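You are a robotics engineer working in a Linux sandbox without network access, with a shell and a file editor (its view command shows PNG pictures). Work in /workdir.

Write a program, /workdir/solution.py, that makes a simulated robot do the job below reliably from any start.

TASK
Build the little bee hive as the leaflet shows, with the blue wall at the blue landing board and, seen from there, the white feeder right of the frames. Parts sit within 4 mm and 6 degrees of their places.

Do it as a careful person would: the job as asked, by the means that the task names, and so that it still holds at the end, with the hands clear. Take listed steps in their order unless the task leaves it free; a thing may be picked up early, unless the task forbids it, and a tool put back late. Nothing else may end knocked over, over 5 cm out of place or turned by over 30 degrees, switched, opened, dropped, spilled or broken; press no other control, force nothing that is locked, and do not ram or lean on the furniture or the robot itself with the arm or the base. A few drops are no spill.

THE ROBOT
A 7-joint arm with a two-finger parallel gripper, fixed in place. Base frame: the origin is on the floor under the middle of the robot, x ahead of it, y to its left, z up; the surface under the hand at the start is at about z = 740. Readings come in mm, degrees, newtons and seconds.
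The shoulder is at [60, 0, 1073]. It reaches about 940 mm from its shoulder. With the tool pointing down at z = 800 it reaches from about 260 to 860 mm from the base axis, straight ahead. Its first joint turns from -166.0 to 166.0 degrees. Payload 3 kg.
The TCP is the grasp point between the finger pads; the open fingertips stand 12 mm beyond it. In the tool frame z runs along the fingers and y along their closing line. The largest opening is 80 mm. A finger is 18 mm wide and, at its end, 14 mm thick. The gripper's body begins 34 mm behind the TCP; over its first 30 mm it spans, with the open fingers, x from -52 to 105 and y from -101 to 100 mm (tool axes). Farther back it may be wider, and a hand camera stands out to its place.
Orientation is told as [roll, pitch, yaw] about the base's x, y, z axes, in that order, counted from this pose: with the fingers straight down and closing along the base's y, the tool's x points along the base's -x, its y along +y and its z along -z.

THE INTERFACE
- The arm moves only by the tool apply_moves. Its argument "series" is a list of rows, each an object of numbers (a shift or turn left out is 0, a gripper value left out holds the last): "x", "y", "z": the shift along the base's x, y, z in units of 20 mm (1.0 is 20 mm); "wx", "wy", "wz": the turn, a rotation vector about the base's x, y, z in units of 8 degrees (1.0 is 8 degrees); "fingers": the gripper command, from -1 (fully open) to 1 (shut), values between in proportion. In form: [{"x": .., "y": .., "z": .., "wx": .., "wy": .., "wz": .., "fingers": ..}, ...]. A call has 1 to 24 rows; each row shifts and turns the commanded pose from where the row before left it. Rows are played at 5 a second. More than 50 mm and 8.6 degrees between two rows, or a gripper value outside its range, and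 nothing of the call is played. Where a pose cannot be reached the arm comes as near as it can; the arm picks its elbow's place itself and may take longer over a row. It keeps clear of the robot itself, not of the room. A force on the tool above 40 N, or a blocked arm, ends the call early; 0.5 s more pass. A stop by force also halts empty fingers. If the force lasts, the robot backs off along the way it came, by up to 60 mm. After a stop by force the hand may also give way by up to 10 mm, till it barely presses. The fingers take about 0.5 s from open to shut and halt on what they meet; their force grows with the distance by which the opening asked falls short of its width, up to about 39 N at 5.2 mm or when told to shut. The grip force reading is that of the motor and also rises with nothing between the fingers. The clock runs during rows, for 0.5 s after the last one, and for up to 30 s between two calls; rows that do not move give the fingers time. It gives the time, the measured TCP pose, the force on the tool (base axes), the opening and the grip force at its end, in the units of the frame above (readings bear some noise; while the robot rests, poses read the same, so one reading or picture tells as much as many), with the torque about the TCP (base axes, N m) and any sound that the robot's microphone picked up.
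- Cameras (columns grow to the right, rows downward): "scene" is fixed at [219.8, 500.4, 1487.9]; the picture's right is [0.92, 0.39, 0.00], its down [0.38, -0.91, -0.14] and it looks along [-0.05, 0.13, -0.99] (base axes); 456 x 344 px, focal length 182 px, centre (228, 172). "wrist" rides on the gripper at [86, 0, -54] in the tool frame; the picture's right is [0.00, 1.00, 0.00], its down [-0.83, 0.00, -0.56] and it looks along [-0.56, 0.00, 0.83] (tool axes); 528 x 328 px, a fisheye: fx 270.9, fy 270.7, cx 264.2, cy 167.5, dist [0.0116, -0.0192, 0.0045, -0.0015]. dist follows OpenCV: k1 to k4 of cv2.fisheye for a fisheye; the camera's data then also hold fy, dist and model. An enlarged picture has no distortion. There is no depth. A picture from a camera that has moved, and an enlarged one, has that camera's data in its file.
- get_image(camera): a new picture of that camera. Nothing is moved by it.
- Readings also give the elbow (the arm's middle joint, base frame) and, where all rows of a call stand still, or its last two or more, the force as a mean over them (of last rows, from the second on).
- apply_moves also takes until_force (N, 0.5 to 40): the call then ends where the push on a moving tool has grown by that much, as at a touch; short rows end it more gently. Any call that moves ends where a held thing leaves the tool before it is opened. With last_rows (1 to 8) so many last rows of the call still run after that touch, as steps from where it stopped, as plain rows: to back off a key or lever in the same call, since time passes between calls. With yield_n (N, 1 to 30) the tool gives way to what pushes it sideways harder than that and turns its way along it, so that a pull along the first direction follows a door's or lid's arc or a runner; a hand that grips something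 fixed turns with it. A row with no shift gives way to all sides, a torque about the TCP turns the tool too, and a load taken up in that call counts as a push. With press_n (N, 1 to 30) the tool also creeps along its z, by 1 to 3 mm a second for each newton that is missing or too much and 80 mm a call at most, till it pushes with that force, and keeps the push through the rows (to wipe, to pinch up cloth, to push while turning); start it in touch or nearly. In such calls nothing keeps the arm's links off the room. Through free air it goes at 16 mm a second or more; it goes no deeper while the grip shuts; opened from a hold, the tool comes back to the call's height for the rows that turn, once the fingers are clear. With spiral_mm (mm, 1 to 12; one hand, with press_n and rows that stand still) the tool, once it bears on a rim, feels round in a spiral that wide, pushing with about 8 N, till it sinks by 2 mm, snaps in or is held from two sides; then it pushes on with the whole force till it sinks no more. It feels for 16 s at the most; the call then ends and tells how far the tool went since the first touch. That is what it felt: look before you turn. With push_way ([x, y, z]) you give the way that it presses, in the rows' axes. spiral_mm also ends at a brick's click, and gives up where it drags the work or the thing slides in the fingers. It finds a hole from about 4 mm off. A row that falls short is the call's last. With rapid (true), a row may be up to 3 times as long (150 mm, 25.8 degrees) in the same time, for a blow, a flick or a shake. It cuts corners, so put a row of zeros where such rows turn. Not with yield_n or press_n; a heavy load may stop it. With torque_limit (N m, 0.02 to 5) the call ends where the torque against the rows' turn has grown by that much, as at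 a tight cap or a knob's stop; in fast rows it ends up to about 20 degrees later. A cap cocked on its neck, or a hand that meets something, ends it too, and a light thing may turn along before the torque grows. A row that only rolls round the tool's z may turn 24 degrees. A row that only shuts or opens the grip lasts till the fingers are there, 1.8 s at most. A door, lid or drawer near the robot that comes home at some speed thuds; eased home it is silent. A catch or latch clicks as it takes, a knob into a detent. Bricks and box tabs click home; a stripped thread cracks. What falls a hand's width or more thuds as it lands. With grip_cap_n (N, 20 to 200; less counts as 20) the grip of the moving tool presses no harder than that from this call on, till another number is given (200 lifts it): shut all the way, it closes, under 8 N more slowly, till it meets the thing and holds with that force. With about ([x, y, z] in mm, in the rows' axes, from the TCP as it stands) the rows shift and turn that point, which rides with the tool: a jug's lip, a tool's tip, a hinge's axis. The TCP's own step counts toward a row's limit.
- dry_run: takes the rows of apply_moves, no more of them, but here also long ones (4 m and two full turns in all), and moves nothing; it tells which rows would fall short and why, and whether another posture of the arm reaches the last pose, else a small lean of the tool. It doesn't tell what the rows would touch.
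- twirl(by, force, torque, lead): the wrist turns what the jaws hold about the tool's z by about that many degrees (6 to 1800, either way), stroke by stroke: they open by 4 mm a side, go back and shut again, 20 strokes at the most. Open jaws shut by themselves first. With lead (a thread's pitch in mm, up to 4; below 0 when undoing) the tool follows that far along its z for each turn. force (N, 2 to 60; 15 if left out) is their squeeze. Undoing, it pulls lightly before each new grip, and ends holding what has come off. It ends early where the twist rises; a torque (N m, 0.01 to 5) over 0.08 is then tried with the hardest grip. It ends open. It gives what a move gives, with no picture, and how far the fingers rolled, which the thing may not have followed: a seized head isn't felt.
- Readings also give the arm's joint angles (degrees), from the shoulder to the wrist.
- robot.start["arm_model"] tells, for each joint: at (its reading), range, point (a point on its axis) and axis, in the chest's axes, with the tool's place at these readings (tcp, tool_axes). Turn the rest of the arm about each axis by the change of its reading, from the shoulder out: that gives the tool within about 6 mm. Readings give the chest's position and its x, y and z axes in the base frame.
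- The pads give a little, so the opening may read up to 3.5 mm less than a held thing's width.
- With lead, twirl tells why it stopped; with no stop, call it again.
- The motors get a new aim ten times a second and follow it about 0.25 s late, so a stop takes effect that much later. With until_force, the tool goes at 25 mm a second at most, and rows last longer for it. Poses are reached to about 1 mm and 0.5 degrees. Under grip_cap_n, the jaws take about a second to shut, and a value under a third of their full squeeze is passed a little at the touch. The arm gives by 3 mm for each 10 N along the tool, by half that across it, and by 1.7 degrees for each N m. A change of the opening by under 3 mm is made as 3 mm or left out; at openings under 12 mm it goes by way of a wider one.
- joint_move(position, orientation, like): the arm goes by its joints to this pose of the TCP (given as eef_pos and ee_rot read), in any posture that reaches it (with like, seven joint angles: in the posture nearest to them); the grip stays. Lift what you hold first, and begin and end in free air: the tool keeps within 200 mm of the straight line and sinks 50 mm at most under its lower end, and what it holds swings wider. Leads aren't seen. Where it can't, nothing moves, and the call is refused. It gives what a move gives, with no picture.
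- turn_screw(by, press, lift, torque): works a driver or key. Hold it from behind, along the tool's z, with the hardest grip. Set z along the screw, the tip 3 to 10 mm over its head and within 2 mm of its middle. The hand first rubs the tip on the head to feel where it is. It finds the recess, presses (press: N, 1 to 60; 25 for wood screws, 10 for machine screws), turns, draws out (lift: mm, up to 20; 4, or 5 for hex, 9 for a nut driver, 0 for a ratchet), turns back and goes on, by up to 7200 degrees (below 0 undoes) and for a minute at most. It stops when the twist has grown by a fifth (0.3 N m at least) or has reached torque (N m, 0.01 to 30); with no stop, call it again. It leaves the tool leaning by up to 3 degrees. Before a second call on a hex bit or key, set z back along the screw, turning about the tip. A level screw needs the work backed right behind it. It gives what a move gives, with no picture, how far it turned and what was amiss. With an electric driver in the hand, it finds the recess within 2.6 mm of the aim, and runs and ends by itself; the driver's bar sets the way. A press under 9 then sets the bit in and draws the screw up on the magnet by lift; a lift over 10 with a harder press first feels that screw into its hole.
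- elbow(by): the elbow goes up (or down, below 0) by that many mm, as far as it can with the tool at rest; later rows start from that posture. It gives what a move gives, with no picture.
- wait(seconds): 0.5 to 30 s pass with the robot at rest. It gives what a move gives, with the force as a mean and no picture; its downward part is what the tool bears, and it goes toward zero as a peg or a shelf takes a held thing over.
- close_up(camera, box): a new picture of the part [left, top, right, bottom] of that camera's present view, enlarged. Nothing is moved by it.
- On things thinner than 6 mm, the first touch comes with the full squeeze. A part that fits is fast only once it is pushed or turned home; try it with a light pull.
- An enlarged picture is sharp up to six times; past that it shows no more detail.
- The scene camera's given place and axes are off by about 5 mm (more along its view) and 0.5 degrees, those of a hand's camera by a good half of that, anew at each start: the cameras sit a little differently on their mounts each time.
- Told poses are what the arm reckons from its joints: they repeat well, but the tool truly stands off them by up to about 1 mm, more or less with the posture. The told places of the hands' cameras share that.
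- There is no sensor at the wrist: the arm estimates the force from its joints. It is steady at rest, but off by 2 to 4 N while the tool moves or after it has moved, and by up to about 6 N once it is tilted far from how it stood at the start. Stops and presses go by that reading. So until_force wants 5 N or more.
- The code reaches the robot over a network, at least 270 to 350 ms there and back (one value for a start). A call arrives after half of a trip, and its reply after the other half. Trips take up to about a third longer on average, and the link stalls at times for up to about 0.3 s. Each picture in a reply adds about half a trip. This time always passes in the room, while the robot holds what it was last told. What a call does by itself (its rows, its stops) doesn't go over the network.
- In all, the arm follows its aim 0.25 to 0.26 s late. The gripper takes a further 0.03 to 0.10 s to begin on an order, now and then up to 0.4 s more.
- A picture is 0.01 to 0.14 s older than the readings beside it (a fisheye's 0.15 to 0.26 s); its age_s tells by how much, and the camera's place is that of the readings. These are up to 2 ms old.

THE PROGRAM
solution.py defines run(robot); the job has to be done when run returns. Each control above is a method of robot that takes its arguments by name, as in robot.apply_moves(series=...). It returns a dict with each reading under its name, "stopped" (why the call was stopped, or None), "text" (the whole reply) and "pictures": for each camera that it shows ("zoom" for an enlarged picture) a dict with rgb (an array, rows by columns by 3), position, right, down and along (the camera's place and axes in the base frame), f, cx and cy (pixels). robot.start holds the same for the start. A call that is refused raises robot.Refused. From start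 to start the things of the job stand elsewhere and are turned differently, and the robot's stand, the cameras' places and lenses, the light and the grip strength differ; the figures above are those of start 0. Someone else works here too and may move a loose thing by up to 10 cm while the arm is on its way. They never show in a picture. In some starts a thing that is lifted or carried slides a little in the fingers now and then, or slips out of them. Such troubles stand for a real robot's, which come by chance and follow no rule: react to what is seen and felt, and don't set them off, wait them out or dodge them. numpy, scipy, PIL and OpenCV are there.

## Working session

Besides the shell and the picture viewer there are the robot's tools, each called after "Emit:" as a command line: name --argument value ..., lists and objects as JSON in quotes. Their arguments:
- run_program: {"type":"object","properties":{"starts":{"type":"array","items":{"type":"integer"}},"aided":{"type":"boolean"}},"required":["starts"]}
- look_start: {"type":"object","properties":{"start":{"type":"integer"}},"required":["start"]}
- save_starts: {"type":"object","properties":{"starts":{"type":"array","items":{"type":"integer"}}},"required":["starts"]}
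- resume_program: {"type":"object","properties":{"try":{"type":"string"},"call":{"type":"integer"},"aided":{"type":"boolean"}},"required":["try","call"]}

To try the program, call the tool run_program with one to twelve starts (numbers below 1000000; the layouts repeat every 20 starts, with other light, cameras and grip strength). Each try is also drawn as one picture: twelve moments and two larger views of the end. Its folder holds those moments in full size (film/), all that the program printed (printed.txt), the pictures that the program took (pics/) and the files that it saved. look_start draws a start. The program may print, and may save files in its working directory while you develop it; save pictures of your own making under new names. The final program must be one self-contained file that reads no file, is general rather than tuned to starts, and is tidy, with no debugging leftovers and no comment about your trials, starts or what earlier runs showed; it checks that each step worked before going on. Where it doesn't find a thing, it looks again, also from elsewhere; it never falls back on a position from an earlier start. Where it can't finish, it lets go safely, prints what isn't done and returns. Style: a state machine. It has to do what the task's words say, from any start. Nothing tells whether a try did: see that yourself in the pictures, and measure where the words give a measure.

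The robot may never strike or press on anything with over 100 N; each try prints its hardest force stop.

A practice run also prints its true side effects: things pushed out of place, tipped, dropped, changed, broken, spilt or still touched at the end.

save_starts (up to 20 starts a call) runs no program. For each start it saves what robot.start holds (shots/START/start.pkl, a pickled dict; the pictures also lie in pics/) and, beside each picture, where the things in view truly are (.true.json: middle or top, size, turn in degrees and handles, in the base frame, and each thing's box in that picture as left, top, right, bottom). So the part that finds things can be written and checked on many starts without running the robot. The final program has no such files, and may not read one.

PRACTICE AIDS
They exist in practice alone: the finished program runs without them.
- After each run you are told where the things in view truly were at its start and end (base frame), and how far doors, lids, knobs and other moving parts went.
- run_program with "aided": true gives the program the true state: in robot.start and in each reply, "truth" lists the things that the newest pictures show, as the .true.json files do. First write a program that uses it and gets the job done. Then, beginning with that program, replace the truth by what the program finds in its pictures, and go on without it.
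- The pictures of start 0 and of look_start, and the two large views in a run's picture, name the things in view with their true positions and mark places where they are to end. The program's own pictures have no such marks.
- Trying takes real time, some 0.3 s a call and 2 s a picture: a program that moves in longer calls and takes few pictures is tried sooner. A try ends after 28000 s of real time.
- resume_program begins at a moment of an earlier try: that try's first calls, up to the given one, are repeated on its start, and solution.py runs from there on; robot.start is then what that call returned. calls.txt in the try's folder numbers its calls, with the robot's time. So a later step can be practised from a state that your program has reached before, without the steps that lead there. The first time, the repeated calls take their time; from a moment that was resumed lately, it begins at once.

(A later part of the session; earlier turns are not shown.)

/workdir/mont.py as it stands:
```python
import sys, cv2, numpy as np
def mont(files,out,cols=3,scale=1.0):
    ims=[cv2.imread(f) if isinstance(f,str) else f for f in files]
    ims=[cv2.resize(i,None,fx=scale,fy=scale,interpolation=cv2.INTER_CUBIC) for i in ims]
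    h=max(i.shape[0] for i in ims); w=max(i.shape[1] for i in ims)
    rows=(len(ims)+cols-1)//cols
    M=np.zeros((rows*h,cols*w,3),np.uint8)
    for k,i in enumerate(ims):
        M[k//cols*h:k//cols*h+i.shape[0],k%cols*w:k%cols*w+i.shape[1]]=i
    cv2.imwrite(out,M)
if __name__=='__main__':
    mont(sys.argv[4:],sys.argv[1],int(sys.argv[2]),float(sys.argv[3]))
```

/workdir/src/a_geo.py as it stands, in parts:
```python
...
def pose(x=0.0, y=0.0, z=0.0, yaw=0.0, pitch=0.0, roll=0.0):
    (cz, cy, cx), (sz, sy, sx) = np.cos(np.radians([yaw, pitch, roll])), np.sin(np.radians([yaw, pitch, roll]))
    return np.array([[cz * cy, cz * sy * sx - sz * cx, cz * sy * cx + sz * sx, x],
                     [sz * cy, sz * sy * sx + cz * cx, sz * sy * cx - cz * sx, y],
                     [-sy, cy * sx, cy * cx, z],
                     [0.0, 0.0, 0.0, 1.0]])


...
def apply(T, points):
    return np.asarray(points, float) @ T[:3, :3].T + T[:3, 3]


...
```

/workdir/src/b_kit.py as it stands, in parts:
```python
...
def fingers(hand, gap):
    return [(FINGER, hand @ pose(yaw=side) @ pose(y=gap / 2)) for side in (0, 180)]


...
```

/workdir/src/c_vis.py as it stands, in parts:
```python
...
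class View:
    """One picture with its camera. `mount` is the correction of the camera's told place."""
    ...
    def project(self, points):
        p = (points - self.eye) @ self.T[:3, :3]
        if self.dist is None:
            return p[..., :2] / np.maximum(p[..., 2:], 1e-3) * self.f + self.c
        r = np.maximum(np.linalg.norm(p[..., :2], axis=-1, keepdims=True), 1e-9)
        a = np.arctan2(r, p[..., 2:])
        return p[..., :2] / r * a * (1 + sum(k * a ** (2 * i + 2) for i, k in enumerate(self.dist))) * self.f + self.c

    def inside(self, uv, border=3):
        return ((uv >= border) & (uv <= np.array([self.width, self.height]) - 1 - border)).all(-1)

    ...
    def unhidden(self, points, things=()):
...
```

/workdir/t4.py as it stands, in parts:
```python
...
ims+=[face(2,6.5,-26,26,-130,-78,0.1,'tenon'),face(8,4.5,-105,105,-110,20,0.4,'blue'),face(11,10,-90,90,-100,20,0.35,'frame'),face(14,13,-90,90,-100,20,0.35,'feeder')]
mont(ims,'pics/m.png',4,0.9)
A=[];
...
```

Emit:
run_program --starts '[22,26,27,30,31,32,33,34,35,36,37,39]' --aided true

```text
start 22: the program ran to its end; ended at 26 s after 17 calls; force stops 0; side effects: none; picture: runs/008_start22/film.png
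truly, at the start (base frame, mm): hive floor board middle [365.0, 520.0, 752.0], turned -5.0 degrees; corner post middle [260.0, 693.0, 807.0], turned 0.0 degrees; corner post middle [320.0, 693.0, 807.0], turned 90.0 degrees; corner post middle [380.0, 693.0, 807.0], turned 0.0 degrees; corner post middle [440.0, 693.0, 807.0], turned 90.0 degrees; end wall middle [70.0, 384.0, 798.0], turned 0.0 degrees; end wall middle [70.0, 430.0, 798.0], turned 0.0 degrees; notched wall middle [70.0, 476.0, 798.0], turned 0.0 degrees; entrance wall middle [70.0, 522.0, 798.0], turned 0.0 degrees; comb frame middle [-34.0, 653.0, 796.0], turned 0.0 degrees; comb frame middle [13.0, 653.0, 796.0], turned 0.0 degrees; comb frame middle [60.0, 653.0, 796.0], turned 0.0 degrees; comb frame middle [107.0, 653.0, 796.0], turned 0.0 degrees; syrup feeder middle [154.0, 653.0, 798.0], turned 0.0 degrees; entrance block middle [188.0, 421.0, 752.0], turned -65.0 degrees; crown board middle [692.0, 484.0, 751.0], turned -12.0 degrees
truly, at the end (base frame, mm): hive floor board middle [365.0, 520.0, 752.0], turned -5.0 degrees; corner post middle [260.0, 693.0, 807.0], turned 0.0 degrees; corner post middle [320.0, 693.0, 807.0], turned 90.0 degrees; corner post middle [380.0, 693.0, 807.0], turned 0.0 degrees; corner post middle [440.0, 693.0, 807.0], turned 90.0 degrees; end wall middle [70.0, 384.0, 798.0], turned 0.0 degrees; end wall middle [70.0, 430.0, 798.0], turned 0.0 degrees; notched wall middle [70.0, 476.0, 798.0], turned 0.0 degrees; entrance wall middle [70.0, 522.0, 798.0], turned 0.0 degrees; comb frame middle [-34.0, 653.0, 796.0], turned 0.0 degrees; comb frame middle [13.0, 653.0, 796.0], turned 0.0 degrees; comb frame middle [60.0, 653.0, 796.0], turned 0.0 degrees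; comb frame middle [107.0, 653.0, 796.0], turned 0.0 degrees; syrup feeder middle [154.0, 653.0, 798.0], turned 0.0 degrees; entrance block middle [188.0, 421.0, 752.0], turned -65.0 degrees; crown board middle [692.0, 484.0, 751.0], turned -12.0 degrees

start 26: the program ran to its end; ended at 27 s after 17 calls; force stops 0; side effects: none; picture: runs/008_start26/film.png
truly, at the start (base frame, mm): hive floor board middle [475.0, 446.0, 752.0], turned -49.0 degrees; corner post middle [532.0, 589.0, 807.0], turned -45.0 degrees; corner post middle [575.0, 547.0, 807.0], turned 45.0 degrees; corner post middle [617.0, 504.0, 807.0], turned -45.0 degrees; corner post middle [660.0, 462.0, 807.0], turned 45.0 degrees; end wall middle [180.0, 505.0, 798.0], turned -45.0 degrees; end wall middle [212.0, 537.0, 798.0], turned -45.0 degrees; notched wall middle [245.0, 570.0, 798.0], turned -45.0 degrees; entrance wall middle [277.0, 602.0, 798.0], turned -45.0 degrees; comb frame middle [296.0, 769.0, 796.0], turned -45.0 degrees; comb frame middle [330.0, 735.0, 796.0], turned -45.0 degrees; comb frame middle [363.0, 702.0, 796.0], turned -45.0 degrees; comb frame middle [396.0, 669.0, 796.0], turned -45.0 degrees; syrup feeder middle [429.0, 636.0, 798.0], turned -45.0 degrees; entrance block middle [277.0, 418.0, 752.0], turned 32.0 degrees; crown board middle [648.0, 102.0, 751.0], turned -46.0 degrees
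truly, at the end (base frame, mm): hive floor board middle [475.0, 446.0, 752.0], turned -49.0 degrees; corner post middle [532.0, 589.0, 807.0], turned -45.0 degrees; corner post middle [575.0, 547.0, 807.0], turned 45.0 degrees; corner post middle [617.0, 504.0, 807.0], turned -45.0 degrees; corner post middle [660.0, 462.0, 807.0], turned 45.0 degrees; end wall middle [180.0, 505.0, 798.0], turned -45.0 degrees; end wall middle [212.0, 537.0, 798.0], turned -45.0 degrees; notched wall middle [245.0, 570.0, 798.0], turned -45.0 degrees; entrance wall middle [277.0, 602.0, 798.0], turned -45.0 degrees; comb frame middle [296.0, 769.0, 796.0], turned -45.0 degrees; comb frame middle [330.0, 735.0, 796.0], turned -45.0 degrees; comb frame middle [363.0, 702.0, 796.0], turned -45.0 degrees; comb frame middle [396.0, 669.0, 796.0], turned -45.0 degrees; syrup feeder middle [429.0, 636.0, 798.0], turned -45.0 degrees; entrance block middle [277.0, 418.0, 752.0], turned 32.0 degrees; crown board middle [648.0, 102.0, 751.0], turned -46.0 degrees

start 27: the program ran to its end; ended at 29 s after 17 calls; force stops 0; side effects: none; picture: runs/008_start27/film.png
truly, at the start (base frame, mm): hive floor board middle [558.0, 363.0, 752.0], turned -48.0 degrees; corner post middle [603.0, 518.0, 807.0], turned -45.0 degrees; corner post middle [646.0, 476.0, 807.0], turned 45.0 degrees; corner post middle [688.0, 433.0, 807.0], turned -45.0 degrees; corner post middle [730.0, 391.0, 807.0], turned 45.0 degrees; end wall middle [250.0, 434.0, 798.0], turned -45.0 degrees; end wall middle [283.0, 467.0, 798.0], turned -45.0 degrees; notched wall middle [315.0, 499.0, 798.0], turned -45.0 degrees; entrance wall middle [348.0, 532.0, 798.0], turned -45.0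 degrees; comb frame middle [367.0, 698.0, 796.0], turned -45.0 degrees; comb frame middle [400.0, 665.0, 796.0], turned -45.0 degrees; comb frame middle [433.0, 631.0, 796.0], turned -45.0 degrees; comb frame middle [467.0, 598.0, 796.0], turned -45.0 degrees; syrup feeder middle [500.0, 565.0, 798.0], turned -45.0 degrees; entrance block middle [407.0, 261.0, 752.0], turned -106.0 degrees; crown board middle [771.0, 27.0, 751.0], turned 110.0 degrees
truly, at the end (base frame, mm): hive floor board middle [558.0, 363.0, 752.0], turned -48.0 degrees; corner post middle [603.0, 518.0, 807.0], turned -45.0 degrees; corner post middle [646.0, 476.0, 807.0], turned 45.0 degrees; corner post middle [688.0, 433.0, 807.0], turned -45.0 degrees; corner post middle [730.0, 391.0, 807.0], turned 45.0 degrees; end wall middle [250.0, 434.0, 798.0], turned -45.0 degrees; end wall middle [283.0, 467.0, 798.0], turned -45.0 degrees; notched wall middle [315.0, 499.0, 798.0], turned -45.0 degrees; entrance wall middle [348.0, 532.0, 798.0], turned -45.0 degrees; comb frame middle [367.0, 698.0, 796.0], turned -45.0 degrees; comb frame middle [400.0, 665.0, 796.0], turned -45.0 degrees; comb frame middle [433.0, 631.0, 796.0], turned -45.0 degrees; comb frame middle [467.0, 598.0, 796.0], turned -45.0 degrees; syrup feeder middle [500.0, 565.0, 798.0], turned -45.0 degrees; entrance block middle [407.0, 261.0, 752.0], turned -106.0 degrees; crown board middle [771.0, 27.0, 751.0], turned 110.0 degrees

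start 30: the program ran to its end; ended at 26 s after 17 calls; force stops 0; side effects: none; picture: runs/008_start30/film.png
truly, at the start (base frame, mm): hive floor board middle [338.0, 458.0, 752.0], turned -4.0 degrees; corner post middle [260.0, 643.0, 807.0], turned 0.0 degrees; corner post middle [320.0, 643.0, 807.0], turned 90.0 degrees; corner post middle [380.0, 643.0, 807.0], turned 0.0 degrees; corner post middle [440.0, 643.0, 807.0], turned 90.0 degrees; end wall middle [70.0, 334.0, 798.0], turned 0.0 degrees; end wall middle [70.0, 380.0, 798.0], turned 0.0 degrees; notched wall middle [70.0, 426.0, 798.0], turned 0.0 degrees; entrance wall middle [70.0, 472.0, 798.0], turned 0.0 degrees; comb frame middle [-34.0, 603.0, 796.0], turned 0.0 degrees; comb frame middle [13.0, 603.0, 796.0], turned 0.0 degrees; comb frame middle [60.0, 603.0, 796.0], turned 0.0 degrees; comb frame middle [107.0, 603.0, 796.0], turned 0.0 degrees; syrup feeder middle [154.0, 603.0, 798.0], turned 0.0 degrees; entrance block middle [518.0, 384.0, 752.0], turned 145.0 degrees; crown board middle [726.0, 371.0, 751.0], turned -176.0 degrees
truly, at the end (base frame, mm): hive floor board middle [338.0, 458.0, 752.0], turned -4.0 degrees; corner post middle [260.0, 643.0, 807.0], turned 0.0 degrees; corner post middle [320.0, 643.0, 807.0], turned 90.0 degrees; corner post middle [380.0, 643.0, 807.0], turned 0.0 degrees; corner post middle [440.0, 643.0, 807.0], turned 90.0 degrees; end wall middle [70.0, 334.0, 798.0], turned 0.0 degrees; end wall middle [70.0, 380.0, 798.0], turned 0.0 degrees; notched wall middle [70.0, 426.0, 798.0], turned 0.0 degrees; entrance wall middle [70.0, 472.0, 798.0], turned 0.0 degrees; comb frame middle [-34.0, 603.0, 796.0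], turned 0.0 degrees; comb frame middle [13.0, 603.0, 796.0], turned 0.0 degrees; comb frame middle [60.0, 603.0, 796.0], turned 0.0 degrees; comb frame middle [107.0, 603.0, 796.0], turned 0.0 degrees; syrup feeder middle [154.0, 603.0, 798.0], turned 0.0 degrees; entrance block middle [518.0, 384.0, 752.0], turned 145.0 degrees; crown board middle [726.0, 371.0, 751.0], turned -176.0 degrees

start 31: the program ran to its end; ended at 26 s after 17 calls; force stops 0; side effects: none; picture: runs/008_start31/film.png
truly, at the start (base frame, mm): hive floor board middle [628.0, 204.0, 752.0], turned -45.0 degrees; corner post middle [674.0, 377.0, 807.0], turned -45.0 degrees; corner post middle [716.0, 334.0, 807.0], turned 45.0 degrees; corner post middle [759.0, 292.0, 807.0], turned -45.0 degrees; corner post middle [801.0, 250.0, 807.0], turned 45.0 degrees; end wall middle [321.0, 293.0, 798.0], turned -45.0 degrees; end wall middle [354.0, 325.0, 798.0], turned -45.0 degrees; notched wall middle [386.0, 358.0, 798.0], turned -45.0 degrees; entrance wall middle [419.0, 390.0, 798.0], turned -45.0 degrees; comb frame middle [438.0, 556.0, 796.0], turned -45.0 degrees; comb frame middle [471.0, 523.0, 796.0], turned -45.0 degrees; comb frame middle [504.0, 490.0, 796.0], turned -45.0 degrees; comb frame middle [537.0, 457.0, 796.0], turned -45.0 degrees; syrup feeder middle [571.0, 424.0, 798.0], turned -45.0 degrees; entrance block middle [400.0, 199.0, 752.0], turned 162.0 degrees; crown board middle [754.0, -47.0, 751.0], turned -39.0 degrees
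truly, at the end (base frame, mm): hive floor board middle [628.0, 204.0, 752.0], turned -45.0 degrees; corner post middle [674.0, 377.0, 807.0], turned -45.0 degrees; corner post middle [716.0, 334.0, 807.0], turned 45.0 degrees; corner post middle [759.0, 292.0, 807.0], turned -45.0 degrees; corner post middle [801.0, 250.0, 807.0], turned 45.0 degrees; end wall middle [321.0, 293.0, 798.0], turned -45.0 degrees; end wall middle [354.0, 325.0, 798.0], turned -45.0 degrees; notched wall middle [386.0, 358.0, 798.0], turned -45.0 degrees; entrance wall middle [419.0, 390.0, 798.0], turned -45.0 degrees; comb frame middle [438.0, 556.0, 796.0], turned -45.0 degrees; comb frame middle [471.0, 523.0, 796.0], turned -45.0 degrees; comb frame middle [504.0, 490.0, 796.0], turned -45.0 degrees; comb frame middle [537.0, 457.0, 796.0], turned -45.0 degrees; syrup feeder middle [571.0, 424.0, 798.0], turned -45.0 degrees; entrance block middle [400.0, 199.0, 752.0], turned 162.0 degrees; crown board middle [754.0, -47.0, 751.0], turned -39.0 degrees

start 32: the program ran to its end; ended at 26 s after 15 calls; force stops 0; side effects: none; picture: runs/008_start32/film.png
truly, at the start (base frame, mm): hive floor board middle [327.0, 606.0, 752.0], turned 0.0 degrees; corner post middle [210.0, 743.0, 807.0], turned 0.0 degrees; corner post middle [270.0, 743.0, 807.0], turned 90.0 degrees; corner post middle [330.0, 743.0, 807.0], turned 0.0 degrees; corner post middle [390.0, 743.0, 807.0], turned 90.0 degrees; end wall middle [20.0, 434.0, 798.0], turned 0.0 degrees; end wall middle [20.0, 480.0, 798.0], turned 0.0 degrees; notched wall middle [20.0, 526.0, 798.0], turned 0.0 degrees; entrance wall middle [20.0, 572.0, 798.0], turned 0.0 degrees; comb frame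 middle [-84.0, 703.0, 796.0], turned 0.0 degrees; comb frame middle [-37.0, 703.0, 796.0], turned 0.0 degrees; comb frame middle [10.0, 703.0, 796.0], turned 0.0 degrees; comb frame middle [57.0, 703.0, 796.0], turned 0.0 degrees; syrup feeder middle [104.0, 703.0, 798.0], turned 0.0 degrees; entrance block middle [331.0, 450.0, 752.0], turned 2.0 degrees; crown board middle [598.0, 470.0, 751.0], turned 4.0 degrees
truly, at the end (base frame, mm): hive floor board middle [327.0, 606.0, 752.0], turned 0.0 degrees; corner post middle [210.0, 743.0, 807.0], turned 0.0 degrees; corner post middle [270.0, 743.0, 807.0], turned 90.0 degrees; corner post middle [330.0, 743.0, 807.0], turned 0.0 degrees; corner post middle [390.0, 743.0, 807.0], turned 90.0 degrees; end wall middle [20.0, 434.0, 798.0], turned 0.0 degrees; end wall middle [20.0, 480.0, 798.0], turned 0.0 degrees; notched wall middle [20.0, 526.0, 798.0], turned 0.0 degrees; entrance wall middle [20.0, 572.0, 798.0], turned 0.0 degrees; comb frame middle [-84.0, 703.0, 796.0], turned 0.0 degrees; comb frame middle [-37.0, 703.0, 796.0], turned 0.0 degrees; comb frame middle [10.0, 703.0, 796.0], turned 0.0 degrees; comb frame middle [57.0, 703.0, 796.0], turned 0.0 degrees; syrup feeder middle [104.0, 703.0, 798.0], turned 0.0 degrees; entrance block middle [331.0, 450.0, 752.0], turned 2.0 degrees; crown board middle [598.0, 470.0, 751.0], turned 4.0 degrees
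False inf [343. 642. 970.] None [97.18 84.27] 0.0

start 33: the program ran to its end; ended at 27 s after 17 calls; force stops 0; side effects: none; picture: runs/008_start33/film.png
truly, at the start (base frame, mm): hive floor board middle [453.0, -438.0, 752.0], turned -89.0 degrees; corner post middle [593.0, -360.0, 807.0], turned -90.0 degrees; corner post middle [593.0, -420.0, 807.0], turned 0.0 degrees; corner post middle [593.0, -480.0, 807.0], turned -90.0 degrees; corner post middle [593.0, -540.0, 807.0], turned 0.0 degrees; end wall middle [284.0, -170.0, 798.0], turned -90.0 degrees; end wall middle [330.0, -170.0, 798.0], turned -90.0 degrees; notched wall middle [376.0, -170.0, 798.0], turned -90.0 degrees; entrance wall middle [422.0, -170.0, 798.0], turned -90.0 degrees; comb frame middle [553.0, -66.0, 796.0], turned -90.0 degrees; comb frame middle [553.0, -113.0, 796.0], turned -90.0 degrees; comb frame middle [553.0, -160.0, 796.0], turned -90.0 degrees; comb frame middle [553.0, -207.0, 796.0], turned -90.0 degrees; syrup feeder middle [553.0, -254.0, 798.0], turned -90.0 degrees; entrance block middle [297.0, -272.0, 752.0], turned 17.0 degrees; crown board middle [332.0, -755.0, 751.0], turned -90.0 degrees
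truly, at the end (base frame, mm): hive floor board middle [453.0, -438.0, 752.0], turned -89.0 degrees; corner post middle [593.0, -360.0, 807.0], turned -90.0 degrees; corner post middle [593.0, -420.0, 807.0], turned 0.0 degrees; corner post middle [593.0, -480.0, 807.0], turned -90.0 degrees; corner post middle [593.0, -540.0, 807.0], turned 0.0 degrees; end wall middle [284.0, -170.0, 798.0], turned -90.0 degrees; end wall middle [330.0, -170.0, 798.0], turned -90.0 degrees; notched wall middle [376.0, -170.0, 798.0], turned -90.0 degrees; entrance wall middle [422.0, -170.0, 798.0], turned -90.0 degrees; comb frame middle [553.0, -66.0, 796.0], turned -90.0 degrees; comb frame middle [553.0, -113.0, 796.0], turned -90.0 degrees; comb frame middle [553.0, -160.0, 796.0], turned -90.0 degrees; comb frame middle [553.0, -207.0, 796.0], turned -90.0 degrees; syrup feeder middle [553.0, -254.0, 798.0], turned -90.0 degrees; entrance block middle [297.0, -272.0, 752.0], turned 17.0 degrees; crown board middle [332.0, -755.0, 751.0], turned -90.0 degrees

start 34: the program ran to its end; ended at 28 s after 17 calls; force stops 0; side effects: none; picture: runs/008_start34/film.png
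truly, at the start (base frame, mm): hive floor board middle [288.0, 535.0, 752.0], turned 2.0 degrees; corner post middle [210.0, 693.0, 807.0], turned 0.0 degrees; corner post middle [270.0, 693.0, 807.0], turned 90.0 degrees; corner post middle [330.0, 693.0, 807.0], turned 0.0 degrees; corner post middle [390.0, 693.0, 807.0], turned 90.0 degrees; end wall middle [20.0, 384.0, 798.0], turned 0.0 degrees; end wall middle [20.0, 430.0, 798.0], turned 0.0 degrees; notched wall middle [20.0, 476.0, 798.0], turned 0.0 degrees; entrance wall middle [20.0, 522.0, 798.0], turned 0.0 degrees; comb frame middle [-84.0, 653.0, 796.0], turned 0.0 degrees; comb frame middle [-37.0, 653.0, 796.0], turned 0.0 degrees; comb frame middle [10.0, 653.0, 796.0], turned 0.0 degrees; comb frame middle [57.0, 653.0, 796.0], turned 0.0 degrees; syrup feeder middle [104.0, 653.0, 798.0], turned 0.0 degrees; entrance block middle [140.0, 372.0, 752.0], turned -100.0 degrees; crown board middle [586.0, 436.0, 751.0], turned 0.0 degrees
truly, at the end (base frame, mm): hive floor board middle [288.0, 535.0, 752.0], turned 2.0 degrees; corner post middle [210.0, 693.0, 807.0], turned 0.0 degrees; corner post middle [270.0, 693.0, 807.0], turned 90.0 degrees; corner post middle [330.0, 693.0, 807.0], turned 0.0 degrees; corner post middle [390.0, 693.0, 807.0], turned 90.0 degrees; end wall middle [20.0, 384.0, 798.0], turned 0.0 degrees; end wall middle [20.0, 430.0, 798.0], turned 0.0 degrees; notched wall middle [20.0, 476.0, 798.0], turned 0.0 degrees; entrance wall middle [20.0, 522.0, 798.0], turned 0.0 degrees; comb frame middle [-84.0, 653.0, 796.0], turned 0.0 degrees; comb frame middle [-37.0, 653.0, 796.0], turned 0.0 degrees; comb frame middle [10.0, 653.0, 796.0], turned 0.0 degrees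; comb frame middle [57.0, 653.0, 796.0], turned 0.0 degrees; syrup feeder middle [104.0, 653.0, 798.0], turned 0.0 degrees; entrance block middle [140.0, 372.0, 752.0], turned -100.0 degrees; crown board middle [586.0, 436.0, 751.0], turned 0.0 degrees

start 35: the program ran to its end; ended at 25 s after 17 calls; force stops 0; side effects: none; picture: runs/008_start35/film.png
truly, at the start (base frame, mm): hive floor board middle [435.0, -418.0, 752.0], turned -93.0 degrees; corner post middle [593.0, -310.0, 807.0], turned -90.0 degrees; corner post middle [593.0, -370.0, 807.0], turned 0.0 degrees; corner post middle [593.0, -430.0, 807.0], turned -90.0 degrees; corner post middle [593.0, -490.0, 807.0], turned 0.0 degrees; end wall middle [284.0, -120.0, 798.0], turned -90.0 degrees; end wall middle [330.0, -120.0, 798.0], turned -90.0 degrees; notched wall middle [376.0, -120.0, 798.0], turned -90.0 degrees; entrance wall middle [422.0, -120.0, 798.0], turned -90.0 degrees; comb frame middle [553.0, -16.0, 796.0], turned -90.0 degrees; comb frame middle [553.0, -63.0, 796.0], turned -90.0 degrees; comb frame middle [553.0, -110.0, 796.0], turned -90.0 degrees; comb frame middle [553.0, -157.0, 796.0], turned -90.0 degrees; syrup feeder middle [675.0, -203.0, 784.0], turned -176.0 degrees; entrance block middle [236.0, -257.0, 752.0], turned 86.0 degrees; crown board middle [359.0, -702.0, 751.0], turned -80.0 degrees
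truly, at the end (base frame, mm): hive floor board middle [435.0, -418.0, 752.0], turned -93.0 degrees; corner post middle [593.0, -310.0, 807.0], turned -90.0 degrees; corner post middle [593.0, -370.0, 807.0], turned 0.0 degrees; corner post middle [593.0, -430.0, 807.0], turned -90.0 degrees; corner post middle [593.0, -490.0, 807.0], turned 0.0 degrees; end wall middle [284.0, -120.0, 798.0], turned -90.0 degrees; end wall middle [330.0, -120.0, 798.0], turned -90.0 degrees; notched wall middle [376.0, -120.0, 798.0], turned -90.0 degrees; entrance wall middle [422.0, -120.0, 798.0], turned -90.0 degrees; comb frame middle [553.0, -16.0, 796.0], turned -90.0 degrees; comb frame middle [553.0, -63.0, 796.0], turned -90.0 degrees; comb frame middle [553.0, -110.0, 796.0], turned -90.0 degrees; comb frame middle [553.0, -157.0, 796.0], turned -90.0 degrees; syrup feeder middle [675.0, -203.0, 784.0], turned -176.0 degrees; entrance block middle [236.0, -257.0, 752.0], turned 86.0 degrees; crown board middle [359.0, -702.0, 751.0], turned -80.0 degrees

start 36: the program ran to its end; ended at 27 s after 17 calls; force stops 0; side effects: none; picture: runs/008_start36/film.png
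truly, at the start (base frame, mm): hive floor board middle [357.0, 532.0, 752.0], turned -2.0 degrees; corner post middle [260.0, 693.0, 807.0], turned 0.0 degrees; corner post middle [320.0, 693.0, 807.0], turned 90.0 degrees; corner post middle [380.0, 693.0, 807.0], turned 0.0 degrees; corner post middle [440.0, 693.0, 807.0], turned 90.0 degrees; end wall middle [70.0, 384.0, 798.0], turned 0.0 degrees; end wall middle [70.0, 430.0, 798.0], turned 0.0 degrees; notched wall middle [70.0, 476.0, 798.0], turned 0.0 degrees; entrance wall middle [70.0, 522.0, 798.0], turned 0.0 degrees; comb frame middle [-34.0, 653.0, 796.0], turned 0.0 degrees; comb frame middle [13.0, 653.0, 796.0], turned 0.0 degrees; comb frame middle [60.0, 653.0, 796.0], turned 0.0 degrees; comb frame middle [107.0, 653.0, 796.0], turned 0.0 degrees; syrup feeder middle [154.0, 653.0, 798.0], turned 0.0 degrees; entrance block middle [169.0, 384.0, 752.0], turned 76.0 degrees; crown board middle [692.0, 449.0, 751.0], turned 3.0 degrees
truly, at the end (base frame, mm): hive floor board middle [357.0, 532.0, 752.0], turned -2.0 degrees; corner post middle [260.0, 693.0, 807.0], turned 0.0 degrees; corner post middle [320.0, 693.0, 807.0], turned 90.0 degrees; corner post middle [380.0, 693.0, 807.0], turned 0.0 degrees; corner post middle [440.0, 693.0, 807.0], turned 90.0 degrees; end wall middle [70.0, 384.0, 798.0], turned 0.0 degrees; end wall middle [70.0, 430.0, 798.0], turned 0.0 degrees; notched wall middle [70.0, 476.0, 798.0], turned 0.0 degrees; entrance wall middle [70.0, 522.0, 798.0], turned 0.0 degrees; comb frame middle [-34.0, 653.0, 796.0], turned 0.0 degrees; comb frame middle [13.0, 653.0, 796.0], turned 0.0 degrees; comb frame middle [60.0, 653.0, 796.0], turned 0.0 degrees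; comb frame middle [107.0, 653.0, 796.0], turned 0.0 degrees; syrup feeder middle [154.0, 653.0, 798.0], turned 0.0 degrees; entrance block middle [169.0, 384.0, 752.0], turned 76.0 degrees; crown board middle [692.0, 449.0, 751.0], turned 3.0 degrees

start 37: the program ran to its end; ended at 24 s after 17 calls; force stops 0; side effects: none; picture: runs/008_start37/film.png
truly, at the start (base frame, mm): hive floor board middle [558.0, 264.0, 752.0], turned -45.0 degrees; corner post middle [603.0, 448.0, 807.0], turned -45.0 degrees; corner post middle [646.0, 405.0, 807.0], turned 45.0 degrees; corner post middle [688.0, 363.0, 807.0], turned -45.0 degrees; corner post middle [730.0, 320.0, 807.0], turned 45.0 degrees; end wall middle [250.0, 363.0, 798.0], turned -45.0 degrees; end wall middle [283.0, 396.0, 798.0], turned -45.0 degrees; notched wall middle [315.0, 429.0, 798.0], turned -45.0 degrees; entrance wall middle [348.0, 461.0, 798.0], turned -45.0 degrees; comb frame middle [367.0, 627.0, 796.0], turned -45.0 degrees; comb frame middle [400.0, 594.0, 796.0], turned -45.0 degrees; comb frame middle [433.0, 561.0, 796.0], turned -45.0 degrees; comb frame middle [467.0, 528.0, 796.0], turned -45.0 degrees; syrup feeder middle [500.0, 494.0, 798.0], turned -45.0 degrees; entrance block middle [344.0, 302.0, 752.0], turned 3.0 degrees; crown board middle [686.0, 26.0, 751.0], turned -44.0 degrees
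truly, at the end (base frame, mm): hive floor board middle [558.0, 264.0, 752.0], turned -45.0 degrees; corner post middle [603.0, 448.0, 807.0], turned -45.0 degrees; corner post middle [646.0, 405.0, 807.0], turned 45.0 degrees; corner post middle [688.0, 363.0, 807.0], turned -45.0 degrees; corner post middle [730.0, 320.0, 807.0], turned 45.0 degrees; end wall middle [250.0, 363.0, 798.0], turned -45.0 degrees; end wall middle [283.0, 396.0, 798.0], turned -45.0 degrees; notched wall middle [315.0, 429.0, 798.0], turned -45.0 degrees; entrance wall middle [348.0, 461.0, 798.0], turned -45.0 degrees; comb frame middle [367.0, 627.0, 796.0], turned -45.0 degrees; comb frame middle [400.0, 594.0, 796.0], turned -45.0 degrees; comb frame middle [433.0, 561.0, 796.0], turned -45.0 degrees; comb frame middle [467.0, 528.0, 796.0], turned -45.0 degrees; syrup feeder middle [500.0, 494.0, 798.0], turned -45.0 degrees; entrance block middle [344.0, 302.0, 752.0], turned 3.0 degrees; crown board middle [686.0, 26.0, 751.0], turned -44.0 degrees

start 39: the program ran to its end; ended at 27 s after 17 calls; force stops 0; side effects: none; picture: runs/008_start39/film.png
truly, at the start (base frame, mm): hive floor board middle [333.0, 470.0, 752.0], turned 91.0 degrees; corner post middle [210.0, 643.0, 807.0], turned 0.0 degrees; corner post middle [270.0, 643.0, 807.0], turned 90.0 degrees; corner post middle [330.0, 643.0, 807.0], turned 0.0 degrees; corner post middle [390.0, 643.0, 807.0], turned 90.0 degrees; end wall middle [20.0, 334.0, 798.0], turned 0.0 degrees; end wall middle [20.0, 380.0, 798.0], turned 0.0 degrees; notched wall middle [20.0, 426.0, 798.0], turned 0.0 degrees; entrance wall middle [20.0, 472.0, 798.0], turned 0.0 degrees; comb frame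 middle [-84.0, 603.0, 796.0], turned 0.0 degrees; comb frame middle [-37.0, 603.0, 796.0], turned 0.0 degrees; comb frame middle [10.0, 603.0, 796.0], turned 0.0 degrees; comb frame middle [57.0, 603.0, 796.0], turned 0.0 degrees; syrup feeder middle [104.0, 603.0, 798.0], turned 0.0 degrees; entrance block middle [139.0, 368.0, 752.0], turned 156.0 degrees; crown board middle [587.0, 378.0, 751.0], turned -7.0 degrees
truly, at the end (base frame, mm): hive floor board middle [333.0, 470.0, 752.0], turned 91.0 degrees; corner post middle [210.0, 643.0, 807.0], turned 0.0 degrees; corner post middle [270.0, 643.0, 807.0], turned 90.0 degrees; corner post middle [330.0, 643.0, 807.0], turned 0.0 degrees; corner post middle [390.0, 643.0, 807.0], turned 90.0 degrees; end wall middle [20.0, 334.0, 798.0], turned 0.0 degrees; end wall middle [20.0, 380.0, 798.0], turned 0.0 degrees; notched wall middle [20.0, 426.0, 798.0], turned 0.0 degrees; entrance wall middle [20.0, 472.0, 798.0], turned 0.0 degrees; comb frame middle [-84.0, 603.0, 796.0], turned 0.0 degrees; comb frame middle [-37.0, 603.0, 796.0], turned 0.0 degrees; comb frame middle [10.0, 603.0, 796.0], turned 0.0 degrees; comb frame middle [57.0, 603.0, 796.0], turned 0.0 degrees; syrup feeder middle [104.0, 603.0, 798.0], turned 0.0 degrees; entrance block middle [139.0, 368.0, 752.0], turned 156.0 degrees; crown board middle [587.0, 378.0, 751.0], turned -7.0 degrees
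```

```bash
cd /workdir && sed -i "s/\[a-d\]_/[a-g]_/" tools.py && cat > data.py <<'EOF'
from tools import *
def truth(s):
    s%=20; out={}; seen=set()
    for f in ('scene','wrist'):
        for t in json.load(open(f'/workdir/shots/{s}/pics/000_{f}.true.json'))['things']:
            k=(t['name'],tuple(t['centre']))
            if k in seen: continue
            seen.add(k); n,T=totruth(t)
            if n: out.setdefault(n,[]).append(T)
    return out
def totruth(t):
    x,y,z=t['centre']; a=t['yaw']; lo,hi=t['foot_top_z']; n=t['name']
    if 'floor' in n: return 'floor',pose(x,y,lo,a)
    if 'post' in n: return 'post',pose(x,y,lo+18,a)
    if n=='end wall': return 'end',pose(x,y,lo,a)
    if 'notched' in n: return 'back',pose(x,y,lo,a)
    if n=='entrance wall': return 'blue',pose(x,y,lo,a)
    if 'frame' in n: return 'frame',pose(x,y,hi+0.4,a+90)
    if 'feeder' in n: return 'feeder',pose(x,y,hi+0.4,a+90)
    if 'block' in n: return 'block',pose(x,y,lo,a)
    if 'crown' in n: return 'crown',pose(x,y,lo,a)
    return None,None
def logs():
    for d in sorted(glob.glob('/workdir/runs/00[78]_*')):
        s=int(d.split('start')[1])
        if s in (2,6,7): continue
        L=pickle.load(open(d+'/log.pkl','rb')); V=[]
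        for l in L:
            v=View(l); v.hand=l['hand']; v.blockers=fingers(l['hand'],l['gap']); v.name=l['name']; V.append(v)
        yield s,V,truth(s)
EOF
cat > t7.py <<'EOF'
from data import *
P={'floor':[(x,y,24) for x in (-70,-30,20,70) for y in (-40,-11,13,47,70)],'strip':[(x,-86,24) for x in (-50,0,50)],'post':[(4,4,105),(7,7,105)],'end':[(x,0,105) for x in (-40,0,40)],'blue':[(x,0,105) for x in (-54,-18,18,54)],
'frame':[(x,0,0) for x in (-60,-20,20,60)],'feeder':[(x,0,0) for x in (-66,66)],'block':[(x,-6,24) for x in (-15,0,15)],'crown':[(x,y,6.7) for x in (-80,-50,50,80) for y in (-50,-20,13,47)],'table':[(x,y,0) for x in (-135,135) for y in (-60,0,60)]}
C={k:[] for k in list(P)+['white','roof','plug']}
for s,V,tr in logs():
    for v in V[1:4]:
        C['white'].append((s,*np.median(v.rgb[515:525,200:330].reshape(-1,3),axis=0)))
        im=v.rgb.astype(float)
        m=(im[...,1]>1.2*im[...,0])&(im[...,1]>1.35*im[...,2])&(im[...,1]>70)
        if m.sum()>3000: C['roof'].append((s,*np.median(im[m],axis=0)))
        m=(im[...,0]>1.7*im[...,1])&(im[...,2]>0.8*im[...,1])&(im[...,0]>130); m[330:]=0
        if m.sum()>150: C['plug'].append((s,*np.median(im[m],axis=0)))
        for k,p in P.items():
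            for T in tr[{'strip':'floor','table':'floor'}.get(k,k)]:
                q=apply(T,p); uv=v.project(q); ok=v.inside(uv)&v.unhidden(q)
                if ok.mean()<0.9: continue
                u=uv.round().astype(int)[ok]; C[k].append((s,*np.median(v.rgb[u[:,1],u[:,0]],axis=0)))
im=np.zeros((len(C)*40,1600,3),np.uint8)
for i,(k,c) in enumerate(C.items()):
    c=np.array(c); hsv=cv2.cvtColor(c[None,:,1:].astype(np.float32)/255,cv2.COLOR_RGB2HSV)[0]; hsv[:,0]=(hsv[:,0]+30)%360-30
    print(k,len(c),'H',np.percentile(hsv[:,0],[0,5,50,95,100]).round(),'S',np.percentile(hsv[:,1],[0,5,50,95,100]),'V',np.percentile(hsv[:,2],[0,5,50,95,100]))
    im[i*40:i*40+38]=cv2.resize(c[None,:,:0:-1].astype(np.uint8),(1600,38),interpolation=cv2.INTER_NEAREST); cv2.putText(im,k,(2,i*40+14),0,0.5,(0,0,0))
cv2.imwrite('pics/m.png',im)
ims=[]
for s,V,tr in logs():
    if s in (22,26,31,35): ims+=[v.rgb[:,:,::-1] for v in V[1:4]]
mont(ims,'pics/m2.png',6,0.6)
EOF
python3 t7.py
```

```text
floor 48 H [25. 26. 29. 32. 34.] S [0.39 0.46 0.57 0.65 0.66] V [0.45 0.49 0.7  0.88 0.95]
strip 48 H [215. 217. 219. 224. 234.] S [0.11 0.25 0.41 0.51 0.54] V [0.32 0.49 0.68 0.84 0.92]
post 114 H [21. 21. 23. 25. 26.] S [0.16 0.43 0.53 0.59 0.62] V [0.18 0.27 0.38 0.53 0.57]
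end 39 H [22. 22. 25. 31. 97.] S [0.12 0.44 0.56 0.7  0.74] V [0.42 0.46 0.75 0.95 0.97]
blue 29 H [216. 217. 218. 221. 227.] S [0.32 0.33 0.4  0.49 0.5 ] V [0.42 0.54 0.65 0.8  0.82]
frame 102 H [36. 37. 40. 45. 52.] S [0.24 0.29 0.39 0.48 0.49] V [0.69 0.77 0.85 1.   1.  ]
feeder 36 H [ 30.  30.  35.  75. 240.] S [0.   0.   0.06 0.18 0.21] V [0.75 0.81 0.9  1.   1.  ]
block 44 H [43. 45. 48. 58. 86.] S [0.15 0.39 0.58 0.69 0.71] V [0.65 0.78 0.91 1.   1.  ]
crown 32 H [35. 37. 42. 60. 61.] S [0.11 0.13 0.28 0.35 0.37] V [0.78 0.82 0.93 1.   1.  ]
table 31 H [34. 49. 71. 96. 97.] S [0.14 0.14 0.2  0.32 0.44] V [0.31 0.32 0.42 0.65 0.72]
white 57 H [-30.  -2.  29. 245. 276.] S [0.01 0.01 0.08 0.19 0.24] V [0.42 0.53 0.81 0.97 1.  ]
roof 38 H [ 86.  90.  99. 107. 108.] S [0.3  0.34 0.4  0.48 0.5 ] V [0.46 0.49 0.59 0.74 0.85]
plug 37 H [ 1.  2.  4.  8. 11.] S [0.47 0.49 0.69 0.78 0.79] V [0.56 0.63 0.79 1.   1.  ]
```

View /workdir/pics/m2.png

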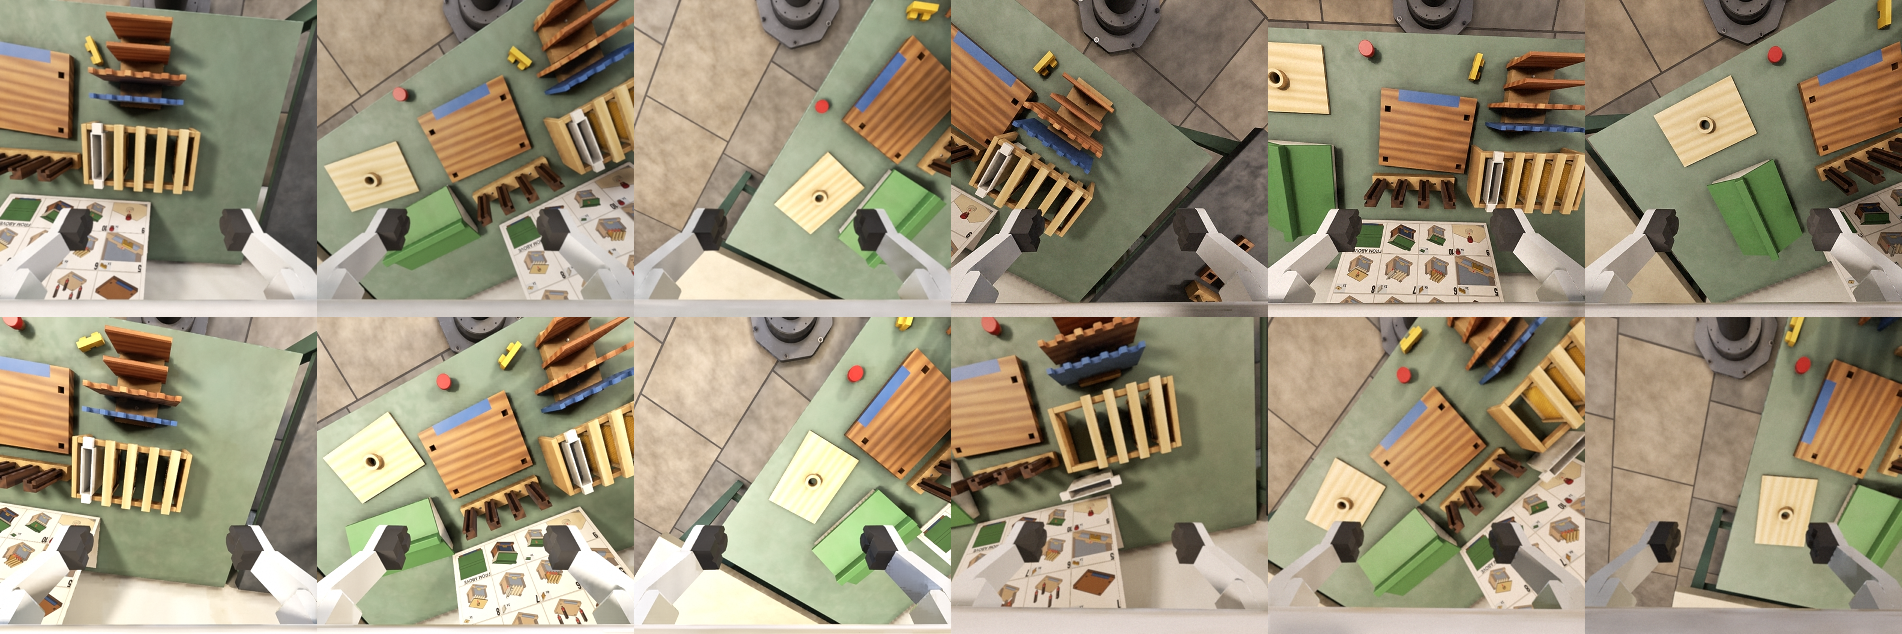

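```bash
cd /workdir && cat > t8.py <<'EOF'
from data import *
D={s:(V,tr) for s,V,tr in logs()}
ims=[]
for s,i in ((35,1),(5,1),(0,1),(26,2)):
    v=D[s][0][i]; ims.append(cv2.resize(v.rgb[:,:,::-1],None,fx=1.2,fy=1.2))
for s in (15,5,0):
    st=pickle.load(open(f'shots/{s}/start.pkl','rb')); ims.append(cv2.resize(st['pictures']['scene']['rgb'][:,:,::-1],None,fx=1.39,fy=1.39))
mont(ims,'pics/m.png',3,1)
EOF
python3 t8.py
```

```text
(no output)
```

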